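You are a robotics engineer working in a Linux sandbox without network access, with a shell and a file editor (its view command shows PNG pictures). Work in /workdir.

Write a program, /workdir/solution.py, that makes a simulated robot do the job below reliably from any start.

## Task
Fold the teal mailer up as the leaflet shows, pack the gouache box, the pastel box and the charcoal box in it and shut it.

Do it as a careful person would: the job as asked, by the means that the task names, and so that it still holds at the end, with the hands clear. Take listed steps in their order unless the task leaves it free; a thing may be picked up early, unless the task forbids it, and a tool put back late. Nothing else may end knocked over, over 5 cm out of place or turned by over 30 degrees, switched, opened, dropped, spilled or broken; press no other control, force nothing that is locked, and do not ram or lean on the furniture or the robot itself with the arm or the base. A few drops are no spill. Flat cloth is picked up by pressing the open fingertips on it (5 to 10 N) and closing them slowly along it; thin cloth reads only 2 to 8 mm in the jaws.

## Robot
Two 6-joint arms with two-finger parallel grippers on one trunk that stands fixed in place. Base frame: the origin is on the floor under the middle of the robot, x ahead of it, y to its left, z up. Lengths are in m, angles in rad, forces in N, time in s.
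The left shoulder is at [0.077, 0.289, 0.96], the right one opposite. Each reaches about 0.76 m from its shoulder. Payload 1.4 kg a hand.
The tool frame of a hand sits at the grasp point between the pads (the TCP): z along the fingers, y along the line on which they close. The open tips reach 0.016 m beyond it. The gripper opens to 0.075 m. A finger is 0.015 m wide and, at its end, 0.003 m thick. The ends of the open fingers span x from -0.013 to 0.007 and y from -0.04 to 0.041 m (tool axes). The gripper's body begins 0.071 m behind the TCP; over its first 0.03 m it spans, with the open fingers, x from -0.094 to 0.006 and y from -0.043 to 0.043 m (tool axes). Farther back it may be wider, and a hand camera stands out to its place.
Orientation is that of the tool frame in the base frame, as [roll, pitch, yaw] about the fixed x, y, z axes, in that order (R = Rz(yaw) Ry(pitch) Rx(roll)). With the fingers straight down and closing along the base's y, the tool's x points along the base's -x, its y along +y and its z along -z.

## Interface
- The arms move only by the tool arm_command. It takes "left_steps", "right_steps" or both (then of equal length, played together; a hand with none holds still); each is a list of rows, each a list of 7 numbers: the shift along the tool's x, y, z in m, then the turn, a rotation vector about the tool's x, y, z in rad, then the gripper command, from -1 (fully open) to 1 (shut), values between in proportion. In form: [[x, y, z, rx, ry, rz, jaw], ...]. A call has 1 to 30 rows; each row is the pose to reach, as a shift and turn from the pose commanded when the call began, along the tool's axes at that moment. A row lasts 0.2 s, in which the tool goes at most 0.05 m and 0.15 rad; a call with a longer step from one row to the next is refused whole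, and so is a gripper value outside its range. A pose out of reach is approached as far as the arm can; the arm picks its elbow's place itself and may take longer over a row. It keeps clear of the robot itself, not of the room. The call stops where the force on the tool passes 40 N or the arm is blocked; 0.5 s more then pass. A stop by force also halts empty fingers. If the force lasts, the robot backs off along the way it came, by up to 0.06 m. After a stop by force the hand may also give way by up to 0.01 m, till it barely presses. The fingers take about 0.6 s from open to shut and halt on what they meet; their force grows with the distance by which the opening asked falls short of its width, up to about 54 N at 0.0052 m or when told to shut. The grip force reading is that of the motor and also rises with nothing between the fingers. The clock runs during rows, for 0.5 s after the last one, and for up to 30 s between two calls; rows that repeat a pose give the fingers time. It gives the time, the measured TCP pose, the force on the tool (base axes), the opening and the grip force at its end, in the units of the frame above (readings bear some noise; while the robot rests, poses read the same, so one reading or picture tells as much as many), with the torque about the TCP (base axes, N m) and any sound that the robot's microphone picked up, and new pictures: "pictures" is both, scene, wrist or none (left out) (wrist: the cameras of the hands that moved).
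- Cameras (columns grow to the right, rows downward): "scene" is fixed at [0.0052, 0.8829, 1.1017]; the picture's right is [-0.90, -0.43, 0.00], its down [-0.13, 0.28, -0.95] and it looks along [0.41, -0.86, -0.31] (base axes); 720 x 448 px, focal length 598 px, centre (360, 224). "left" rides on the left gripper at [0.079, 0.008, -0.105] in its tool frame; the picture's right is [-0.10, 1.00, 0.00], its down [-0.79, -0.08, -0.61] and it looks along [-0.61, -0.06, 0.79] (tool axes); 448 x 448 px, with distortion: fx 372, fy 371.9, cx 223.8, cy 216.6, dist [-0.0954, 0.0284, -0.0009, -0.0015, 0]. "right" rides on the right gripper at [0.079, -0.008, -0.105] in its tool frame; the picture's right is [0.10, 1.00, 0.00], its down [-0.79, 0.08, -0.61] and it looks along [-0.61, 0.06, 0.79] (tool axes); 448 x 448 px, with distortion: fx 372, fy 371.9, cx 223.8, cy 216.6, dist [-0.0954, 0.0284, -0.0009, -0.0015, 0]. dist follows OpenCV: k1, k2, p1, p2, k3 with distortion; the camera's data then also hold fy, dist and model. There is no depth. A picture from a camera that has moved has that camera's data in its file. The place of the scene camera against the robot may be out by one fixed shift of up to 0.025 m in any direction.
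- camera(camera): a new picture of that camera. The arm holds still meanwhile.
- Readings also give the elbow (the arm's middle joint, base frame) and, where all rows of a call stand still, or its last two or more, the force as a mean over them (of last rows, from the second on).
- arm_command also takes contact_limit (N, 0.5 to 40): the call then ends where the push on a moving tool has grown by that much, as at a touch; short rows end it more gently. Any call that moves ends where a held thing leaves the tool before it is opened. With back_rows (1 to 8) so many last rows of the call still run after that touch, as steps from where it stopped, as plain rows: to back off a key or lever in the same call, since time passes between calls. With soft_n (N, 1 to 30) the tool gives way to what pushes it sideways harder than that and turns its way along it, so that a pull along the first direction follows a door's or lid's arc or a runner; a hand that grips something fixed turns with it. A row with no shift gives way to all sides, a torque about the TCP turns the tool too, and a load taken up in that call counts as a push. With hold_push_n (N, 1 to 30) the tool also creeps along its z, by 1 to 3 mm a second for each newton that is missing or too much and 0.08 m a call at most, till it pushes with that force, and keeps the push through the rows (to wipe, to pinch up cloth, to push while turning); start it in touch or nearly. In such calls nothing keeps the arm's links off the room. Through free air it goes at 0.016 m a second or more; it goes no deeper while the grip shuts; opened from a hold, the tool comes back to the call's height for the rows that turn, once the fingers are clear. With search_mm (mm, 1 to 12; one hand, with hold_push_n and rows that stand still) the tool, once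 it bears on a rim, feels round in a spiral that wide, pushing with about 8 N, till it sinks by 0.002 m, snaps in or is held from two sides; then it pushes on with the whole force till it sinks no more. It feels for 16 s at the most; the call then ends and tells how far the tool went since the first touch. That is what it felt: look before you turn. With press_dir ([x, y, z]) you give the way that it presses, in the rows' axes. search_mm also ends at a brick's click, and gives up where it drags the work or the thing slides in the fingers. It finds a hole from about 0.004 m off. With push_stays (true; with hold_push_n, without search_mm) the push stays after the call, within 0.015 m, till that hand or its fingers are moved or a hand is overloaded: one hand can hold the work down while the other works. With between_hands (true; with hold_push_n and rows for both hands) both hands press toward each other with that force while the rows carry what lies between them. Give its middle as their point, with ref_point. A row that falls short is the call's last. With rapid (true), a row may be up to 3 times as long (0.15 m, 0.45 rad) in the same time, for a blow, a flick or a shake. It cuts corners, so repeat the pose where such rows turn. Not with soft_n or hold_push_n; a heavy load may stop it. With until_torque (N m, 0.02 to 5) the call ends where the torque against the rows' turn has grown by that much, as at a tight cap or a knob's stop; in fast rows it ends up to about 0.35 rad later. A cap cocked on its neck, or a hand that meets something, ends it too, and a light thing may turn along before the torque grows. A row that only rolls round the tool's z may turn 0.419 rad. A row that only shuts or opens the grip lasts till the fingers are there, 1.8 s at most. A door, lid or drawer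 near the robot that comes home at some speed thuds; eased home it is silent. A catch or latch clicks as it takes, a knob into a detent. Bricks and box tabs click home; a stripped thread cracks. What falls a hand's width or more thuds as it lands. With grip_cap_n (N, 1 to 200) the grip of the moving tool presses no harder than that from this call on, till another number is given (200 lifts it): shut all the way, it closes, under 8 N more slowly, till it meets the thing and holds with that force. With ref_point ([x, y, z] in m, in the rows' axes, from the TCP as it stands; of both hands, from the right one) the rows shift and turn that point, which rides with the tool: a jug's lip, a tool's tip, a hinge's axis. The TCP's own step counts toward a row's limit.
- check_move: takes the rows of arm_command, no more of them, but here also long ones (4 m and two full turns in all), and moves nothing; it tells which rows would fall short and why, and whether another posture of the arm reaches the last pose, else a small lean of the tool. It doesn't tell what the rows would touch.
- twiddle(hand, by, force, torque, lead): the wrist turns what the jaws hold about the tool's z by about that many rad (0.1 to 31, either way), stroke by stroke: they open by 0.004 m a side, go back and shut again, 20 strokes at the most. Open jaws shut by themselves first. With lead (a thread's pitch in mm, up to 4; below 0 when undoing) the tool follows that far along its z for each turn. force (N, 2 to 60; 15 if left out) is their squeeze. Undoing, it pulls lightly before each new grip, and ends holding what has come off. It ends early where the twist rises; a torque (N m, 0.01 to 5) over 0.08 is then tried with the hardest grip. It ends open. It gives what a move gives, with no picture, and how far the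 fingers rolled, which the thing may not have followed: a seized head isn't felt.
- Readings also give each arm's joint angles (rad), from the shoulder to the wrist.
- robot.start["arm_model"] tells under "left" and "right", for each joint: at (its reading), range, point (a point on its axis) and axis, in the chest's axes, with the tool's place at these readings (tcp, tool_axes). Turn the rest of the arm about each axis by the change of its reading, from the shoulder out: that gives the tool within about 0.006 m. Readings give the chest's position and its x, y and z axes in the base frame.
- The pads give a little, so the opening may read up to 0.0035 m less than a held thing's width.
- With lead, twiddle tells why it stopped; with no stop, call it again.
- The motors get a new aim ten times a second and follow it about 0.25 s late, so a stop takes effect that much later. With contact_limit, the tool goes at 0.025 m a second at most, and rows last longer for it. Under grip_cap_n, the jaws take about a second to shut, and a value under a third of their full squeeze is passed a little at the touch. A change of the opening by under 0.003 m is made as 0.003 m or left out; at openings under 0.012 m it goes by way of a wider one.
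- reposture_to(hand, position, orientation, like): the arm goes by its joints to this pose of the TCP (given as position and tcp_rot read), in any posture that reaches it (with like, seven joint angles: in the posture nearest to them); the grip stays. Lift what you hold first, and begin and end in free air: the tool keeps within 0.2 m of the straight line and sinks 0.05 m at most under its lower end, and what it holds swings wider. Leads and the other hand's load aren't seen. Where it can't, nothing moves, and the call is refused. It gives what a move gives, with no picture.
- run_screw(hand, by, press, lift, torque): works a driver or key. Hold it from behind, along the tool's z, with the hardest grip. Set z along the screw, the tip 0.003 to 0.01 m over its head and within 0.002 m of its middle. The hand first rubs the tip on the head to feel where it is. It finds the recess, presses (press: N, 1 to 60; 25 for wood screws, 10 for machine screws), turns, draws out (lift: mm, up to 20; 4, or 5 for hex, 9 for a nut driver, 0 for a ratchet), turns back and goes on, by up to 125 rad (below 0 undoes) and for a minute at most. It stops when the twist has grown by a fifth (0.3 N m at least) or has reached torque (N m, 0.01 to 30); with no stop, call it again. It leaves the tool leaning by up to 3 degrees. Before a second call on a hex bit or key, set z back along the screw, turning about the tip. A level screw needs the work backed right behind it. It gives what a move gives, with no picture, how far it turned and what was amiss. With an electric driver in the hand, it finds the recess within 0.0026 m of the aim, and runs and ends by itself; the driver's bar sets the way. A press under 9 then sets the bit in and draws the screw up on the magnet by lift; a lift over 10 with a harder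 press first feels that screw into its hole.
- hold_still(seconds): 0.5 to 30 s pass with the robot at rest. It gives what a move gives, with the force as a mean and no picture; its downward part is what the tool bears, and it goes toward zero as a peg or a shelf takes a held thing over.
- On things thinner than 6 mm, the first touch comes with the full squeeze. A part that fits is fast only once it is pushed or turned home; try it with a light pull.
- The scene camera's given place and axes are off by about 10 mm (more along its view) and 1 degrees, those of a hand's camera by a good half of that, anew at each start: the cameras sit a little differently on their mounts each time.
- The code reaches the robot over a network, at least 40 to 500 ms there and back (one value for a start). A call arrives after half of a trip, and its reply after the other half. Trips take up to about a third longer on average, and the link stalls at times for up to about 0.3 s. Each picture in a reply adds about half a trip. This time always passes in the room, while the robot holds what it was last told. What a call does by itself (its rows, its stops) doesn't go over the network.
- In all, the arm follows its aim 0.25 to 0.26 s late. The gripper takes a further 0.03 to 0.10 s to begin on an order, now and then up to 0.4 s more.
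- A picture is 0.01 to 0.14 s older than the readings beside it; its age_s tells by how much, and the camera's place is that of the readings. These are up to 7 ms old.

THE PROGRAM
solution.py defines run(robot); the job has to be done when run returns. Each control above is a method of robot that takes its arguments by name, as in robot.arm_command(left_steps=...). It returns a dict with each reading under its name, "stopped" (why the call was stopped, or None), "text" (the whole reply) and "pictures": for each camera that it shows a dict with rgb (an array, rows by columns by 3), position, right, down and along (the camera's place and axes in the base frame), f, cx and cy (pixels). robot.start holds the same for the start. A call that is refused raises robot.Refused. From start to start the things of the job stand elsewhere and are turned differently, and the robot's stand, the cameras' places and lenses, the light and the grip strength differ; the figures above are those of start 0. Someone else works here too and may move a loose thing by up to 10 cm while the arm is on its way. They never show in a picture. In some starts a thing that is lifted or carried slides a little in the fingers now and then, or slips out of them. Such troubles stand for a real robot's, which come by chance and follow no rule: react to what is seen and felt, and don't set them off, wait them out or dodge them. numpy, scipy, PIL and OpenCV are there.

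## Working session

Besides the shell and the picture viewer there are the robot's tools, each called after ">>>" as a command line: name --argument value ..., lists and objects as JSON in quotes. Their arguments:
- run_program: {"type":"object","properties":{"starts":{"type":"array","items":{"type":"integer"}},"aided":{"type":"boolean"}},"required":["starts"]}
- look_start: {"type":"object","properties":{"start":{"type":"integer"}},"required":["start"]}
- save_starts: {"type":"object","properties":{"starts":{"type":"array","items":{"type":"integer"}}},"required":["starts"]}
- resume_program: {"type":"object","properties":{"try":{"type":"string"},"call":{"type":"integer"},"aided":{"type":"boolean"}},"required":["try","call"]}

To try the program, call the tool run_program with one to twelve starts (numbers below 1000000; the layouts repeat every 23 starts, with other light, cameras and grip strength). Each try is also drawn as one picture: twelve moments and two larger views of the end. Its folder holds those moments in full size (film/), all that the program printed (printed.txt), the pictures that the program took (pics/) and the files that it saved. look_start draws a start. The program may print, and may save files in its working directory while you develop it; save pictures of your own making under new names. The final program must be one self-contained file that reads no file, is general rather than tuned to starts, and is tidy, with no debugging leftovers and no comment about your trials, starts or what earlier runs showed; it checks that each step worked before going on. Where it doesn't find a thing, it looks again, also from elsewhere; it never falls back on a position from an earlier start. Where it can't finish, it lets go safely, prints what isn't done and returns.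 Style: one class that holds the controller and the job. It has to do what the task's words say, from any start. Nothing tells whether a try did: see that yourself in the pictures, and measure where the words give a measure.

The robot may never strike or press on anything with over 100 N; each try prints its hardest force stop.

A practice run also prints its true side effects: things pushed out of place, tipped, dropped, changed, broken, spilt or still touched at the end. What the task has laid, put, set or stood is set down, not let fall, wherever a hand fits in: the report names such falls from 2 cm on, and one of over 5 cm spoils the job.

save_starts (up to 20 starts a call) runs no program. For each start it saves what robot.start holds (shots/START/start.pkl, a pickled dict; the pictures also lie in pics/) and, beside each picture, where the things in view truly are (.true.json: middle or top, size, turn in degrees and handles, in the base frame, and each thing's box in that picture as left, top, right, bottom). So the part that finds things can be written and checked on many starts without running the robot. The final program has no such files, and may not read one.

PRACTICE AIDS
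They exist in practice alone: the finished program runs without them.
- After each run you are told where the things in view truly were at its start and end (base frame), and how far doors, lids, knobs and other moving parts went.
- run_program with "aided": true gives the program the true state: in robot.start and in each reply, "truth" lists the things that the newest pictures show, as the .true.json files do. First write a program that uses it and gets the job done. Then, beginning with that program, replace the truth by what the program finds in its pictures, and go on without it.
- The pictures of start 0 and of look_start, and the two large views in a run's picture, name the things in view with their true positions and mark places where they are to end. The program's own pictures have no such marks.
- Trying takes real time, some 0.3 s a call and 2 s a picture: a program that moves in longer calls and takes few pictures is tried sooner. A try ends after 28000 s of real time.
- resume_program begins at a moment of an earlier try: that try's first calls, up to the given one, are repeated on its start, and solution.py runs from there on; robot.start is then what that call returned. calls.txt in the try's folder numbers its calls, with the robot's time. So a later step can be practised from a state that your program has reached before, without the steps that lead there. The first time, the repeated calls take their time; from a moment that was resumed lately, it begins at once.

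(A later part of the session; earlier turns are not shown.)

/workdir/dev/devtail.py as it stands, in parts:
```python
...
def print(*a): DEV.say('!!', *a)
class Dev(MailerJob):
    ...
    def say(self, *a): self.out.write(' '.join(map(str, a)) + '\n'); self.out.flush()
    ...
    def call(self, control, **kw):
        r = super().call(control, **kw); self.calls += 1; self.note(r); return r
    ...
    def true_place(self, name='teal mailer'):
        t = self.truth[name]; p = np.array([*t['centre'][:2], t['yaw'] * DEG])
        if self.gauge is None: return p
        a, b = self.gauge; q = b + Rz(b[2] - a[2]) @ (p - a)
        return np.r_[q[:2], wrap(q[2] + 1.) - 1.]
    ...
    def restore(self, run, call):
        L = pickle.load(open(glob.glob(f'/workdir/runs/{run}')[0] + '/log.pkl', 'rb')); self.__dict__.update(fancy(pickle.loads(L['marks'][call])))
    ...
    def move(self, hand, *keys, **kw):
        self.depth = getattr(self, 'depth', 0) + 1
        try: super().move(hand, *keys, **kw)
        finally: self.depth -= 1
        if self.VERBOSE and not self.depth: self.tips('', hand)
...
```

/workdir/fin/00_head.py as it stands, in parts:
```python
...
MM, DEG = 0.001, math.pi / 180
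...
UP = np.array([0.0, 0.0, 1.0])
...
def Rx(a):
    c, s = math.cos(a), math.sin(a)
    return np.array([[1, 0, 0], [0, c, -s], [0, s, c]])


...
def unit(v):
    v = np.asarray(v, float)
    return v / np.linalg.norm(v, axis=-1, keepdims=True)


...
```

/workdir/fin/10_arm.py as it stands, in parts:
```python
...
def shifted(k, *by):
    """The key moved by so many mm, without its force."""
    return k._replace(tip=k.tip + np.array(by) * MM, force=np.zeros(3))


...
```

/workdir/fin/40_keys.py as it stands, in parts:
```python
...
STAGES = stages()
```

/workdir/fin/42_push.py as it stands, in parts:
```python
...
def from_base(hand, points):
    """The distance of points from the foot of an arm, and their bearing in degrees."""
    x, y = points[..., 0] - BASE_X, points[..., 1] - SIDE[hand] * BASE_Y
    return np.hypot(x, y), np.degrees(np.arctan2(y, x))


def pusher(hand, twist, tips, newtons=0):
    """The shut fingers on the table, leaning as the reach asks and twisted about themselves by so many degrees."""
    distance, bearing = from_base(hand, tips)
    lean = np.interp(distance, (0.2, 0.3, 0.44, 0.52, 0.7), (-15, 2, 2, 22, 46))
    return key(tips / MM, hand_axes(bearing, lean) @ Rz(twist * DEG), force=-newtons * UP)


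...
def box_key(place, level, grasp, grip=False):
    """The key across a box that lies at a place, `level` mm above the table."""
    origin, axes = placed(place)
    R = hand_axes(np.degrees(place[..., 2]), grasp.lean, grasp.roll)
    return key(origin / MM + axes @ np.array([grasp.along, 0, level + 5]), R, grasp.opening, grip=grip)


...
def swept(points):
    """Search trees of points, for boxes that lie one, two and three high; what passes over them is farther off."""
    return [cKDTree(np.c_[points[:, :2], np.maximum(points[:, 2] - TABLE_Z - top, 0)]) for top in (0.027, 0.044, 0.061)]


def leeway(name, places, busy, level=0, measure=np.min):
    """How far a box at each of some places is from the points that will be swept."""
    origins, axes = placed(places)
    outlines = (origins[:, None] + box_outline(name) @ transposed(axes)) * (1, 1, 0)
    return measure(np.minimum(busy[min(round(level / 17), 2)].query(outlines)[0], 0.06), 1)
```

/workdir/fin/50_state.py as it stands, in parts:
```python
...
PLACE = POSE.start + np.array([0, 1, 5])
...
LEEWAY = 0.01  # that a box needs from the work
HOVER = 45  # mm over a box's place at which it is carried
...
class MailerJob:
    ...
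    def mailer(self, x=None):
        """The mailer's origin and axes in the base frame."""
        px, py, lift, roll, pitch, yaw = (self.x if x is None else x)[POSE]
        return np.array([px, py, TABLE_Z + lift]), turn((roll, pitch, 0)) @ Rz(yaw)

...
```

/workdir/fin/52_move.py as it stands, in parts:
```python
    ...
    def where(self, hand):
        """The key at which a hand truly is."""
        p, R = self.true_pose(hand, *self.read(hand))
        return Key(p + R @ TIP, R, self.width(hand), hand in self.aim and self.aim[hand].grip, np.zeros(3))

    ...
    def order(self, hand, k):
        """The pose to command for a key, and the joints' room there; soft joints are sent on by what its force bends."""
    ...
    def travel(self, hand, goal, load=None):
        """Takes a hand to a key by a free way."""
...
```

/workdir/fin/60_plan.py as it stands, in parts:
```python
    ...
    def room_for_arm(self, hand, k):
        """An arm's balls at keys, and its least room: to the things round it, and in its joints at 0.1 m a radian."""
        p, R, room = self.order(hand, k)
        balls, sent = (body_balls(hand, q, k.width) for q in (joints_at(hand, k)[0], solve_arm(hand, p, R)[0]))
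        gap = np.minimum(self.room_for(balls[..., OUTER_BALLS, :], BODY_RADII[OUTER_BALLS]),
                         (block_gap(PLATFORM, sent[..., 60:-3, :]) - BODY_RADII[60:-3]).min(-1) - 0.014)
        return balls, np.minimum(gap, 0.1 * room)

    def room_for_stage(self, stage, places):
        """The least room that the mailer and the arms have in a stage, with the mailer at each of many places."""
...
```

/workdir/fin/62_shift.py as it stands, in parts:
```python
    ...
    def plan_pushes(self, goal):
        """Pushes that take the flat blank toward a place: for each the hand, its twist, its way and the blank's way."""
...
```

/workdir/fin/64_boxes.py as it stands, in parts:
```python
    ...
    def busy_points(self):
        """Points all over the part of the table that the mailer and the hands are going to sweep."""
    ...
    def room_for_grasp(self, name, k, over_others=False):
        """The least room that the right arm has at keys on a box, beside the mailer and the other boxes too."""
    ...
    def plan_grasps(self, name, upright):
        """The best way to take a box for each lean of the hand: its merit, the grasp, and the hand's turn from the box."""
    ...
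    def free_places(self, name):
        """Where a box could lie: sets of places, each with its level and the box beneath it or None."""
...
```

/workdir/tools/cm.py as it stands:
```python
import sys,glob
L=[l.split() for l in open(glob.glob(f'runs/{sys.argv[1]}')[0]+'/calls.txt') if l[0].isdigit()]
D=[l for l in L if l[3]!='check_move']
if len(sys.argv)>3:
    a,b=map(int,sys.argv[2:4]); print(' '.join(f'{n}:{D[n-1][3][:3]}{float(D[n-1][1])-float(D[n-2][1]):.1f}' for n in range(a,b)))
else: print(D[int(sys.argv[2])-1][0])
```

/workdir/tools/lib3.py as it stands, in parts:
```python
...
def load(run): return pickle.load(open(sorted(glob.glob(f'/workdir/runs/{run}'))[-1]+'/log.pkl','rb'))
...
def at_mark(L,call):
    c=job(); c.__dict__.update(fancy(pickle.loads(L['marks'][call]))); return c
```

View /workdir/view/a.png

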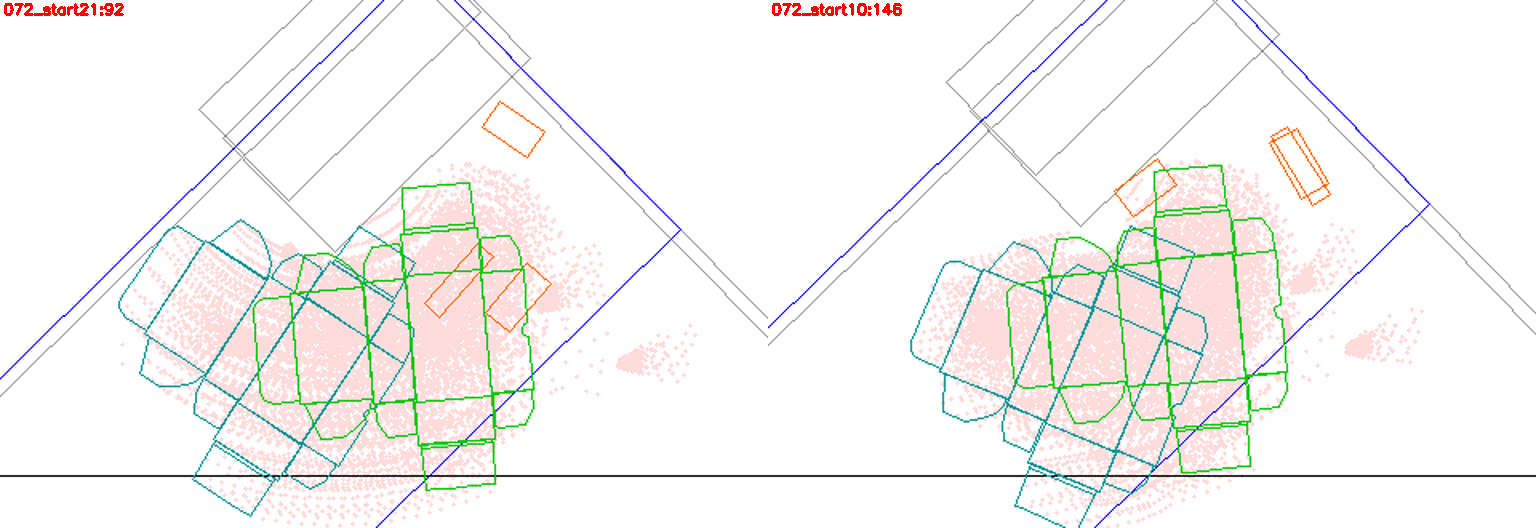

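```bash
cd /workdir && cat > tools/t1.py <<'EOF'
import sys; sys.path.insert(0,'tools'); from top2 import *
L=load('072_start21'); c=at_mark(L,92); busy=swept(c.busy_points())
print(c.boxes, from_base('right',c.boxes['gouache']))
for name in ('charcoal','pastel'):
    W=c.plan_grasps(name,False); print(name,W)
    for places,level,other in c.free_places(name):
        clear=leeway(name,places,busy,level); ok=clear>LEEWAY
        print(' ',other,len(places),ok.sum(),clear.max())
        if ok.any():
            for m,g,f in W:
                k=box_key(places[ok],level,g); r=c.room_for_grasp(name,k,other); i=r.argmax(); print('    ',g,round(r.max()*1000,1),places[ok][i], c.order('right',k)[2][i], c.room_for_arm('right',k)[1][i], c.room_for_arm('right',shifted(k,0,0,HOVER))[1][i])
EOF
python3 tools/t1.py; cat fin/10_arm.py | sed -n 1,171p
```

```text
{'charcoal': array([ 0.463, -0.065,  5.55 ]), 'pastel': array([ 0.436, -0.159,  5.576]), 'gouache': array([ 0.699, -0.152,  4.11 ])} (np.float64(0.6554529536487594), np.float64(13.047788147415378))
charcoal [(18.0, Grasp(lean=15, roll=0, along=0, opening=75), 0), (16.5, Grasp(lean=0, roll=0, along=0, opening=75), 3.141592653589793), (16.8, Grasp(lean=27, roll=0, along=0, opening=75), 0), (15.8, Grasp(lean=37, roll=0, along=0, opening=75), 0), (14.8, Grasp(lean=47, roll=0, along=0, opening=75), 0)]
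  None 2122 686 0.06
     Grasp(lean=15, roll=0, along=0, opening=75) -7.0 [ 0.595 -0.24   0.461] 0.03437039436651079 -0.006956840886015871 -0.0019279533708873586
     Grasp(lean=0, roll=0, along=0, opening=75) 6.9 [ 0.535 -0.3    1.117] 0.2615268614743421 0.006875815843910477 0.012651660058259268
     Grasp(lean=27, roll=0, along=0, opening=75) -0.1 [ 0.595 -0.24   0.461] 0.5281638410631684 0.007979576780621542 -8.029190108156496e-05
     Grasp(lean=37, roll=0, along=0, opening=75) -1.4 [ 0.595 -0.24   0.461] 0.92886334437009 0.016603141367092303 -0.001353168343393404
     Grasp(lean=47, roll=0, along=0, opening=75) 4.4 [ 0.535 -0.315 -0.066] 0.9768084941565025 0.02392495195528095 0.004412326332669572
  pastel 2 0 0.0003453390616932641
  gouache 2 2 0.03724896569750002
     Grasp(lean=15, roll=0, along=0, opening=75) -124.5 [ 0.699 -0.152  7.252] -1.1845472425174453 -0.11845472425174453 -0.12446509186184462
     Grasp(lean=0, roll=0, along=0, opening=75) -101.5 [ 0.699 -0.152  4.11 ] -0.9564153667758435 -0.09564153667758435 -0.10148797886548866
     Grasp(lean=27, roll=0, along=0, opening=75) -84.9 [ 0.699 -0.152  7.252] -0.7895223714020061 -0.07895223714020061 -0.0848573500297547
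     Grasp(lean=37, roll=0, along=0, opening=75) -52.6 [ 0.699 -0.152  7.252] -0.4741064591919997 -0.04741064591919997 -0.05261796074256164
     Grasp(lean=47, roll=0, along=0, opening=75) -21.8 [ 0.699 -0.152  7.252] -0.17947009188908347 -0.017947009188908347 -0.021795928683086552
pastel [(18.0, Grasp(lean=15, roll=0, along=0, opening=75), 0), (16.5, Grasp(lean=0, roll=0, along=0, opening=75), 0), (16.8, Grasp(lean=27, roll=0, along=0, opening=75), 0), (15.8, Grasp(lean=37, roll=0, along=0, opening=75), 0), (14.8, Grasp(lean=47, roll=0, along=0, opening=75), 0)]
  None 2439 726 0.06
     Grasp(lean=15, roll=0, along=0, opening=75) 2.2 [ 0.565 -0.255  0.438] 0.33884684168028534 0.0021539507952337 0.011721981875147247
     Grasp(lean=0, roll=0, along=0, opening=75) -3.8 [ 0.55  -0.3    1.117] 0.1150689959064255 -0.003785441533779993 0.003806927363835373
     Grasp(lean=27, roll=0, along=0, opening=75) 5.4 [ 0.565 -0.255  0.438] 0.8390255633934823 0.017707987836585608 0.0053565681290302595
     Grasp(lean=37, roll=0, along=0, opening=75) 7.9 [ 0.565 -0.255  0.438] 1.2300142334346238 0.02678613656475999 0.007877544071632303
     Grasp(lean=47, roll=0, along=0, opening=75) 18.4 [ 0.58  -0.285 -0.774] 0.913462188932216 0.04544349348338124 0.02566399071461386
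  charcoal 2 0 0.0004032818450091766
  gouache 2 2 0.03110640668815806
     Grasp(lean=15, roll=0, along=0, opening=75) -124.5 [ 0.699 -0.152  7.252] -1.1845472425174453 -0.11845472425174453 -0.12446509186184462
     Grasp(lean=0, roll=0, along=0, opening=75) -101.5 [ 0.699 -0.152  4.11 ] -0.9564153667758435 -0.09564153667758435 -0.10148797886548866
     Grasp(lean=27, roll=0, along=0, opening=75) -84.9 [ 0.699 -0.152  7.252] -0.7895223714020061 -0.07895223714020061 -0.0848573500297547
     Grasp(lean=37, roll=0, along=0, opening=75) -52.6 [ 0.699 -0.152  7.252] -0.4741064591919997 -0.04741064591919997 -0.05261796074256164
     Grasp(lean=47, roll=0, along=0, opening=75) -21.8 [ 0.699 -0.152  7.252] -0.17947009188908347 -0.017947009188908347 -0.021795928683086552
# ---------------------------------------------------------------- the arms

DOWN = np.diag([-1.0, 1.0, -1.0])
SHOULDER_Z, BASE_X, BASE_Y, SHOULDER_OUT = 0.96, 0.06, 0.3, 0.02
UPPER, FORE, FORE_UP, WRIST, HAND, CRANK = 0.264, 0.245, 0.06, 0.074, 0.1662, 0.044
Q_LOW = np.array([-2.58, -1.536, -1.536, -3.107, -1.536, -2.059])
Q_HIGH = np.array([2.58, 2.059, 1.483, -0.035, 1.536, 2.059])
OPENING = 0.075
TIP = np.array([0.006, 0.0, 0.0155])  # the end of the shut fingers, in tool axes
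EYE, SIGHT = np.array([0.079, 0, -0.105]), unit((-0.39, 0, 0.92))  # the camera, and its look past the fingertips
STIFFNESS = np.array([80.0, 80, 80, 10, 10, 10])  # of the joints, N m / rad
PLATFORM = Block(np.array([0, 0, 0.847]), np.eye(3), np.array([0.157, 1, 0.047]))
LINKS = ((SHOULDER_OUT, 0, 0), (0, 0, UPPER), (FORE, 0, FORE_UP), (0, 0, -WRIST), (0, 0, 0), (-CRANK, 0, -HAND))


def about(axis, angle):
    """Rotation matrices about the x, y or z axis (0, 1, 2), for an array of angles."""
    R = np.zeros(np.shape(angle) + (3, 3))
    i, j = (axis + 1) % 3, (axis + 2) % 3
    R[..., axis, axis], R[..., i, i], R[..., j, i] = 1, np.cos(angle), np.sin(angle)
    R[..., j, j], R[..., i, j] = R[..., i, i], -R[..., j, i]
    return R


def chain(hand, q):
    """Points on the six joint axes, the axes, and the tool's place and axes."""
    p, R = np.zeros(q.shape[:-1] + (3,)) + (BASE_X, SIDE[hand] * BASE_Y, SHOULDER_Z), np.eye(3)
    points, axes = [], []
    for k, axis in enumerate((2, 1, 1, 1, 0, 2)):
        R = R @ about(axis, q[..., k])
        points.append(p)
        axes.append(R[..., axis])
        p = p + R @ LINKS[k]
    return np.stack(points, -2), np.stack(axes, -2), p, R @ DOWN


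def solve_arm(hand, p, R):
    """Joint angles for tool poses, and the least room that is left in their ranges."""
    w = p - CRANK * R[..., 0] - HAND * R[..., 2] - (BASE_X, SIDE[hand] * BASE_Y, SHOULDER_Z)
    q0 = np.arctan2(w[..., 1], w[..., 0])
    M = about(2, -q0) @ R @ DOWN
    pitch = np.arctan2(M[..., 0, 2], M[..., 2, 2])
    x = np.hypot(w[..., 0], w[..., 1]) - SHOULDER_OUT + WRIST * np.sin(pitch)
    z = w[..., 2] + WRIST * np.cos(pitch)
    fore, d = math.hypot(FORE, FORE_UP), np.hypot(x, z)
    bend = np.arccos(np.clip((d * d - UPPER ** 2 - fore ** 2) / (2 * UPPER * fore), -1, 1))
    q1 = np.arctan2(x, z) - np.arctan2(fore * np.sin(bend), UPPER + fore * np.cos(bend))
    q2 = bend - math.atan2(FORE, FORE_UP)
    q = np.stack([q0, q1, q2, pitch - q1 - q2, np.arcsin(np.clip(-M[..., 1, 2], -1, 1)),
                  np.arctan2(M[..., 1, 0], M[..., 1, 1])], -1)
    return q, np.minimum(np.minimum(q - Q_LOW, Q_HIGH - q).min(-1), (UPPER + fore - d) * 10)


def hand_axes(heading, lean=0.0, roll=0.0):
    """Fingers down, the hand's bulk toward `heading`, the tips leaning toward it and rolled to its left (degrees)."""
    return about(2, np.radians(heading)) @ about(0, np.radians(roll)) @ about(1, -np.radians(lean)) @ DOWN


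def hand_balls():
    """Balls that fill a shut hand (tool axes), their radii, and the side to which each moves as it opens."""
    balls = []
    for z, thick, heel, count in ((14.5, 3, -6, 3), (8, 4, -11, 4), (0, 5, -17, 5), (-10, 7.5, -25, 5), (-20, 10, -32, 5),
                                  (-32, 15, -43, 4), (-45, 21, -58, 4), (-60, 27, -82, 5)):
        balls += [(x, s * thick / 2, z, thick / 2, s) for x in np.linspace(heel, 7 - thick / 2, count) for s in (-1, 1)]
    balls += [(x, y, -75, 11, 0) for x in (-80, -56, -32, -7) for y in (-34, -12, 12, 34)]
    balls += [(-44, 0, z, 31, 0) for z in (-108, -136, -165)]
    balls += [(5, 0, -100, 11, 0), (28, 0, -106, 9, 0), (50, 0, -110, 9, 0), (76, 0, -110, 21, 0)]
    balls = np.array(balls)
    return balls[:, :3] * MM, balls[:, 3] * MM, balls[:, 4:] * (0, 0.5, 0)


BALLS, BALL_RADII, BALL_TRAVEL = hand_balls()
ARM_BALLS = ((4, 5, 0, 0.033), (3, 4, 0, 0.037), (3, 4, 0.5, 0.037), (2, 3, 0.8, 0.042), (2, 3, 0.6, 0.045),
             (2, 3, 0.4, 0.05), (2, 3, 0.2, 0.05), (2, 3, 0, 0.05))  # between which joints, how far along, radius
BODY_RADII = np.r_[BALL_RADII, 0.031, 0.031, [ball[3] for ball in ARM_BALLS]]
OUTER_BALLS = np.r_[0, 1, 4, 5, 34, 35, 52, 53, 60, 61, 68:74, 76:87:3, 77, 83, 86:len(BODY_RADII)]  # enough for its outline


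def body_balls(hand, q, opening):
    """Centres of the balls that fill a hand, its wrist and its forearm."""
    points, axes, p, R = chain(hand, q)
    local = BALLS + BALL_TRAVEL * np.asarray(opening)[..., None, None]
    arm = [points[..., 4, :] + out * axes[..., 4, :] for out in (0.04, 0.07)]
    arm += [points[..., a, :] * (1 - share) + points[..., b, :] * share for a, b, share, _ in ARM_BALLS]
    return np.concatenate([p[..., None, :] + local @ transposed(R), np.stack(arm, -2)], -2)


def cross_matrix(v):
    return np.array([[0, -v[2], v[1]], [v[2], 0, -v[0]], [-v[1], v[0], 0]])


# What makes a hand lie off its reading: joint offsets, sag under gravity, a shift, a lean, a slow
# warp over the table, and the camera's seat on the hand (turn, shift). Expected values and spreads.
ERROR_MEAN = np.r_[np.zeros(6), [0, 2e-3, 3e-3, 12e-3, 12e-3, 0.1], np.zeros(21)]
ERROR_SPREAD = np.r_[[0.012, 0.02, 0.02, 0.07, 0.012, 0.018], [1e-6, 2e-3, 2e-3, 0.012, 0.012, 0.08],
                     [0.012] * 3, [0.012] * 3, [0.012] * 9, [0.009] * 3, [0.008] * 3]
N_ERROR = len(ERROR_MEAN)


def error_terms(hand, p, R):
    """Matrix from an arm's error terms to the turn and shift of its tool, for a pose as it is read."""
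    points, axes, _, _ = chain(hand, solve_arm(hand, p, R)[0])
    links = (points[..., 1:5, :] + points[..., 2:, :]) / 2
    centres = np.concatenate([points[..., :1, :], links, (p - R @ (0.04, 0, 0.11))[..., None, :]], -2)
    borne = np.triu(np.ones((6, 6))) * -9.81 * np.array([0, 1.2, 0.9, 0.4, 0.35, 0.7])
    moment = borne @ centres - points * borne.sum(1)[:, None]
    torque = axes[..., 0] * moment[..., 1] - axes[..., 1] * moment[..., 0]
    F = np.zeros(p.shape[:-1] + (6, N_ERROR))
    F[..., :3, :6], F[..., 3:, :6] = transposed(axes), transposed(np.cross(axes, p[..., None, :] - points))
    F[..., 6:12] = F[..., :6] * torque[..., None, :]
    F[..., 3:, 12:15] = F[..., :3, 15:18] = np.eye(3)
    for i in range(3):
        F[..., 3 + i, 18 + 3 * i:21 + 3 * i] = p - (0.38, 0.05, 0.78)
    return F


def stiffness_at(hand, q, point):
    """Force per shift at a point of the hand."""
    points, axes, _, _ = chain(hand, q)
    J = np.cross(axes, point - points)
    return np.linalg.inv(J.T @ (J / STIFFNESS[:, None]))


# A key is an aim for a hand: the middle between its fingertips, its axes, its opening, whether it
# grips, and the force with which it presses.
Key = namedtuple("Key", "tip R width grip force")


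def key(place, R, width=0.0, finger=0, grip=False, force=(0, 0, 0)):
    """A key from mm; with `finger` (1 or -1), `place` is meant for the tip of that finger."""
    tip = np.array(place, float) - finger * R[..., 1] * (width / 2 + 1)
    return Key(tip * MM, R, width * MM, grip, np.array(force, float))


def shifted(k, *by):
    """The key moved by so many mm, without its force."""
    return k._replace(tip=k.tip + np.array(by) * MM, force=np.zeros(3))


def pressing(k, newtons):
    return k._replace(force=-newtons * UP)


def bearing_down(k, newtons):
    """The key pressing down, and a little along its fingers, which spares the wrist."""
    return k._replace(force=newtons * (0.35 * k.R[:, 2] * (1, 1, 0) - UP))


def opened(k, width):
    return k._replace(width=width * MM, grip=False)


def moved(k, origin, axes):
    return k._replace(tip=origin + axes @ k.tip, R=axes @ k.R, force=axes @ k.force)


def swung(k, about_point, degrees):
    """The key turned about a point (mm) by a rotation vector."""
    Q, at = turn(np.array(degrees) * DEG), np.array(about_point) * MM
    return k._replace(tip=at + Q @ (k.tip - at), R=Q @ k.R)


def mirrored(k):
    flip = np.array([-1.0, 1, 1])
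    return k._replace(tip=flip * k.tip, R=flip[:, None] * k.R * (1, -1, 1), force=flip * k.force)


def joints_at(hand, k):
    return solve_arm(hand, k.tip - k.R @ TIP, k.R)
```

```bash
cd /workdir && cat > tools/t2.py <<'EOF'
import sys; sys.path.insert(0,'tools'); from top2 import *
L=load('072_start10'); ims=[]
for m in (146,155,163,171,179,187,195):
    c=at_mark(L,m); pushes=c.plan_pushes(c.places['walls']); o,A=c.mailer()
    p=pushes[0]; print(m,(c.x[PLACE]/(MM,MM,DEG)).round(),len(pushes),p[0],p[1],'tip',(p[2][[0,1,-1],:2]/MM).round().tolist(),'uv',((p[2][1]-o)@A/MM).round()[:2],'->',(p[3][-1]/(MM,MM,DEG)).round(), 'room',c.room_for_stage(STAGES['walls'],c.x[None,PLACE]))
print([ (l['place']/(MM,MM,DEG)).round().tolist() for l in L['looks'][:8]])
EOF
python3 tools/t2.py; ls runs/072_start10/film
```

```text
146 [308. 125. -23.] 3 left 0 tip [[286.0, 394.0], [287.0, 362.0], [298.0, 288.0]] uv [-111.  210.] -> [327.  37. -21.] room [-0.087]
155 [315.  53. -20.] 2 left 0 tip [[478.0, -83.0], [494.0, -56.0], [537.0, 6.0]] uv [206. -42.] -> [340.  73.  -3.] room [-0.073]
163 [321.  72.  -9.] 3 left 0 tip [[508.0, -30.0], [518.0, -0.0], [526.0, 13.0]] uv [206. -42.] -> [329.  80.  -3.] room [-0.065]
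171 [318.  75.  -8.] 3 left 0 tip [[506.0, -26.0], [516.0, 4.0], [523.0, 17.0]] uv [206. -42.] -> [326.  82.  -3.] room [-0.068]
179 [318.  79.  -7.] 4 left 70 tip [[224.0, 331.0], [234.0, 301.0], [252.0, 259.0]] uv [-111.  210.] -> [346.  25.  -6.] room [-0.068]
187 [337.  21.  -7.] 2 left 0 tip [[424.0, -132.0], [437.0, -105.0], [467.0, -71.0]] uv [ 115. -113.] -> [354.  46.   4.] room [-0.048]
195 [333.  40.  -4.] 2 left 0 tip [[528.0, -47.0], [536.0, -16.0], [542.0, -2.0]] uv [206. -42.] -> [341.  48.   2.] room [-0.049]
[[316.0, 53.0, -20.0], [321.0, 73.0, -9.0], [319.0, 75.0, -8.0], [317.0, 77.0, -7.0], [338.0, 21.0, -7.0], [334.0, 40.0, -4.0], [333.0, 40.0, -4.0], [333.0, 40.0, -4.0]]
00_0s.png
01_39s.png
02_85s.png
03_124s.png
04_223s.png
05_311s.png
06_429s.png
07_548s.png
08_633s.png
09_695s.png
10_780s.png
11_825s.png
```

```bash
cd /workdir && cat > dev/f4.py <<'EOF'
def exp(c):
    c.restore('072_start10', 195); c.TRUST = True
    def drag(hand, uv, way, newtons, width=0, twist=0, ff=0.6, speed=0.06, roll=0):
        o, A = c.mailer(); p = o + A @ np.array([*uv, 3]) * MM; way = np.array([*way, 0]) * MM; before = c.true_place()
        at = lambda t, n=0, f=0: (lambda k: k._replace(width=width * MM, R=k.R @ Rx(roll * DEG), force=-n * UP + f * n * unit(way)))(pusher(hand, twist, p + way * t))
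        c.travel(hand, shifted(at(0), 0, 0, 30)); c.move(hand, shifted(at(0), 0, 0, 6)); c.move(hand, at(0, newtons), speed=0.03)
        t0 = c.where(hand).tip
        c.move(hand, at(0.1, newtons, ff), at(1, newtons, ff), speed=speed); t1 = c.where(hand).tip
        c.move(hand, shifted(c.where(hand), 0, 0, 30)); c.call('camera', camera='scene'); d = c.true_place() - before
        c.say('drag', hand, uv, newtons, width, twist, speed, roll, 'finger', ((t1 - t0) / MM).round(), 'blank', (d / (MM, MM, DEG)).round()); c.x[PLACE] = c.true_place()
    drag('left', (0, 30), (30, -60), 5)
    drag('left', (0, 30), (-30, 60), 10)
    drag('left', (0, 30), (30, -60), 5, speed=0.02)
    drag('left', (0, 30), (-30, 60), 8, width=70)
    drag('left', (0, 30), (60, -30), 8, width=70)
    drag('left', (0, 30), (-60, 30), 3)
    drag('left', (-30, 30), (60, 0), 5)
    drag('left', (0, 30), (-60, 0), 5, speed=0.12)
    drag('left', (0, 150), (0, -60), 5)
    drag('left', (0, 150), (0, 60), 5, roll=15)
EOF
./mk2 dev/f4.py; python3 tools/cm.py 072_start10 195
```

```text
333
```

>>> resume_program --try "072_start10" --call 333 --aided true

```text
start 10: the program ran to its end; ended at 561 s after 110 calls; force stops 0; side effects: none; picture: runs/074_start10/film.png
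truly, at the start (base frame, m): teal mailer middle [0.301, 0.126, 0.742], turned -23.0 degrees; gouache box middle [0.662, -0.037, 0.748], turned 129.0 degrees; teal mailer inside top [0.302, 0.13, 0.743], turned -23.0 degrees; pastel box middle [0.489, -0.151, 0.748], turned 118.0 degrees; charcoal box middle [0.578, -0.074, 0.748], turned -34.0 degrees; teal mailer right front ear middle [0.377, -0.005, 0.742], turned to -0.0 degrees (shut 90.0, open 0.0); teal mailer back wall middle [0.336, 0.211, 0.742], turned to 0.0 degrees (shut 90.0, open 0.0); teal mailer front wall middle [0.265, 0.041, 0.742], turned to -0.0 degrees (shut 90.0, open 0.0); teal mailer right outer wall middle [0.422, 0.075, 0.742], turned to 0.0 degrees (shut 90.0, open 0.0); teal mailer left outer wall middle [0.179, 0.177, 0.742], turned to 0.0 degrees (shut 90.0, open 0.0); teal mailer right back ear middle [0.448, 0.163, 0.742], turned to -0.0 degrees (shut 90.0, open 0.0); teal mailer left back ear middle [0.224, 0.257, 0.742], turned to -0.0 degrees (shut 90.0, open 0.0); teal mailer left front ear middle [0.153, 0.089, 0.742], turned to -0.0 degrees (shut 90.0, open 0.0); teal mailer right wall top middle [0.456, 0.061, 0.742], turned to -0.0 degrees (shut 90.0, open 0.0); teal mailer left wall top middle [0.145, 0.191, 0.742], turned to -0.0 degrees (shut 90.0, open 0.0); teal mailer lid middle [0.372, 0.295, 0.742], turned to -0.0 degrees (shut 90.0, open 0.0)
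truly, at the end (base frame, m): teal mailer middle [0.332, 0.034, 0.742], turned -12.0 degrees; gouache box middle [0.613, 0.066, 0.748], turned 134.0 degrees; teal mailer inside top [0.333, 0.038, 0.743], turned -12.0 degrees; pastel box middle [0.636, -0.18, 0.764], turned -150.0 degrees; charcoal box middle [0.634, -0.18, 0.748], turned 32.0 degrees; teal mailer lid middle [0.37, 0.213, 0.741], turned to 0.1 degrees (shut 90.0, open 0.0); teal mailer back wall middle [0.351, 0.124, 0.742], turned to -0.1 degrees (shut 90.0, open 0.0); teal mailer right lid wing middle [0.479, 0.191, 0.742], turned to 0.2 degrees (shut 90.0, open 0.0); teal mailer tuck flap middle [0.387, 0.299, 0.742], turned to 0.2 degrees (shut 90.0, open 0.0); teal mailer left lid wing middle [0.26, 0.236, 0.742], turned to 0.2 degrees (shut 90.0, open 0.0); teal mailer right back ear middle [0.47, 0.098, 0.742], turned to 0.3 degrees (shut 90.0, open 0.0); teal mailer left back ear middle [0.232, 0.148, 0.742], turned to 0.3 degrees (shut 90.0, open 0.0); teal mailer right outer wall middle [0.462, 0.007, 0.742], turned to 0.0 degrees (shut 90.0, open 0.0); teal mailer left outer wall middle [0.203, 0.06, 0.742], turned to -0.0 degrees (shut 90.0, open 0.0); teal mailer right wall top middle [0.498, -0.001, 0.742], turned to 0.1 degrees (shut 90.0, open 0.0); teal mailer left wall top middle [0.167, 0.068, 0.742], turned to 0.1 degrees (shut 90.0, open 0.0)
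truly, parts that move: teal mailer right front ear turns from 90 (shut) to 0 (open) degrees: -0 at the start, -0 to 0.3 on the way, 0.3 at the end; teal mailer back wall turns from 90 (shut) to 0 (open) degrees: 0 at the start, -0.1 to 0.1 on the way, -0.1 at the end; teal mailer front wall turns from 90 (shut) to 0 (open) degrees: -0 at the start, -0 to 0.2 on the way, 0.2 at the end; teal mailer right outer wall turns from 90 (shut) to 0 (open) degrees: 0 at the start, 0 to 0 on the way, 0 at the end; teal mailer left outer wall turns from 90 (shut) to 0 (open) degrees: 0 at the start, 0 to 0.1 on the way, -0 at the end; teal mailer right back ear turns from 90 (shut) to 0 (open) degrees: -0 at the start, -0 to 0.3 on the way, 0.3 at the end; teal mailer left back ear turns from 90 (shut) to 0 (open) degrees: -0 at the start, -0 to 0.3 on the way, 0.3 at the end; teal mailer left front ear turns from 90 (shut) to 0 (open) degrees: -0 at the start, -0 to 0.3 on the way, 0.3 at the end
```

```bash
cd /workdir && cut -c1-170 runs/074_start10/log.txt | grep -v JUMP
```

```text
drag left (0, 30) 5 0 0 0.06 0 finger [ 35. -66.   0.] blank [ 19. -36.   0.]
drag left (0, 30) 10 0 0 0.06 0 finger [-25.  57.   1.] blank [-20.  38.  -1.]
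drag left (0, 30) 5 0 0 0.02 0 finger [ 36. -66.  -0.] blank [ 20. -37.   0.]
drag left (0, 30) 8 70 0 0.06 0 finger [-25.  57.   1.] blank [-20.  35.   0.]
drag left (0, 30) 8 70 0 0.06 0 finger [ 70. -40.  -1.] blank [ 32. -24.  -1.]
drag left (0, 30) 3 0 0 0.06 0 finger [-54.  26.   1.] blank [-24.  12.  -1.]
drag left (-30, 30) 5 0 0 0.06 0 finger [61. -2. -1.] blank [25. -2. -2.]
drag left (0, 30) 5 0 0 0.12 0 finger [-57.  -6.   1.] blank [-28.  -1.  -1.]
drag left (0, 150) 5 0 0 0.06 0 finger [  3. -60.  -0.] blank [ -2. -37.  -3.]
drag left (0, 150) 5 0 0 0.06 15 finger [ 4. 56. -0.] blank [ 4. 46.  1.]
END F=0 B=-0 L=0 T=0 lo=-0 lt=0 li=-0 lfe=0 lbe=0 lw=0 ro=0 rt=0 ri=-0 rfe=0 rbe=0 rw=0
calls 255 robot time 560.1 real 86 done: ['clearing']
```

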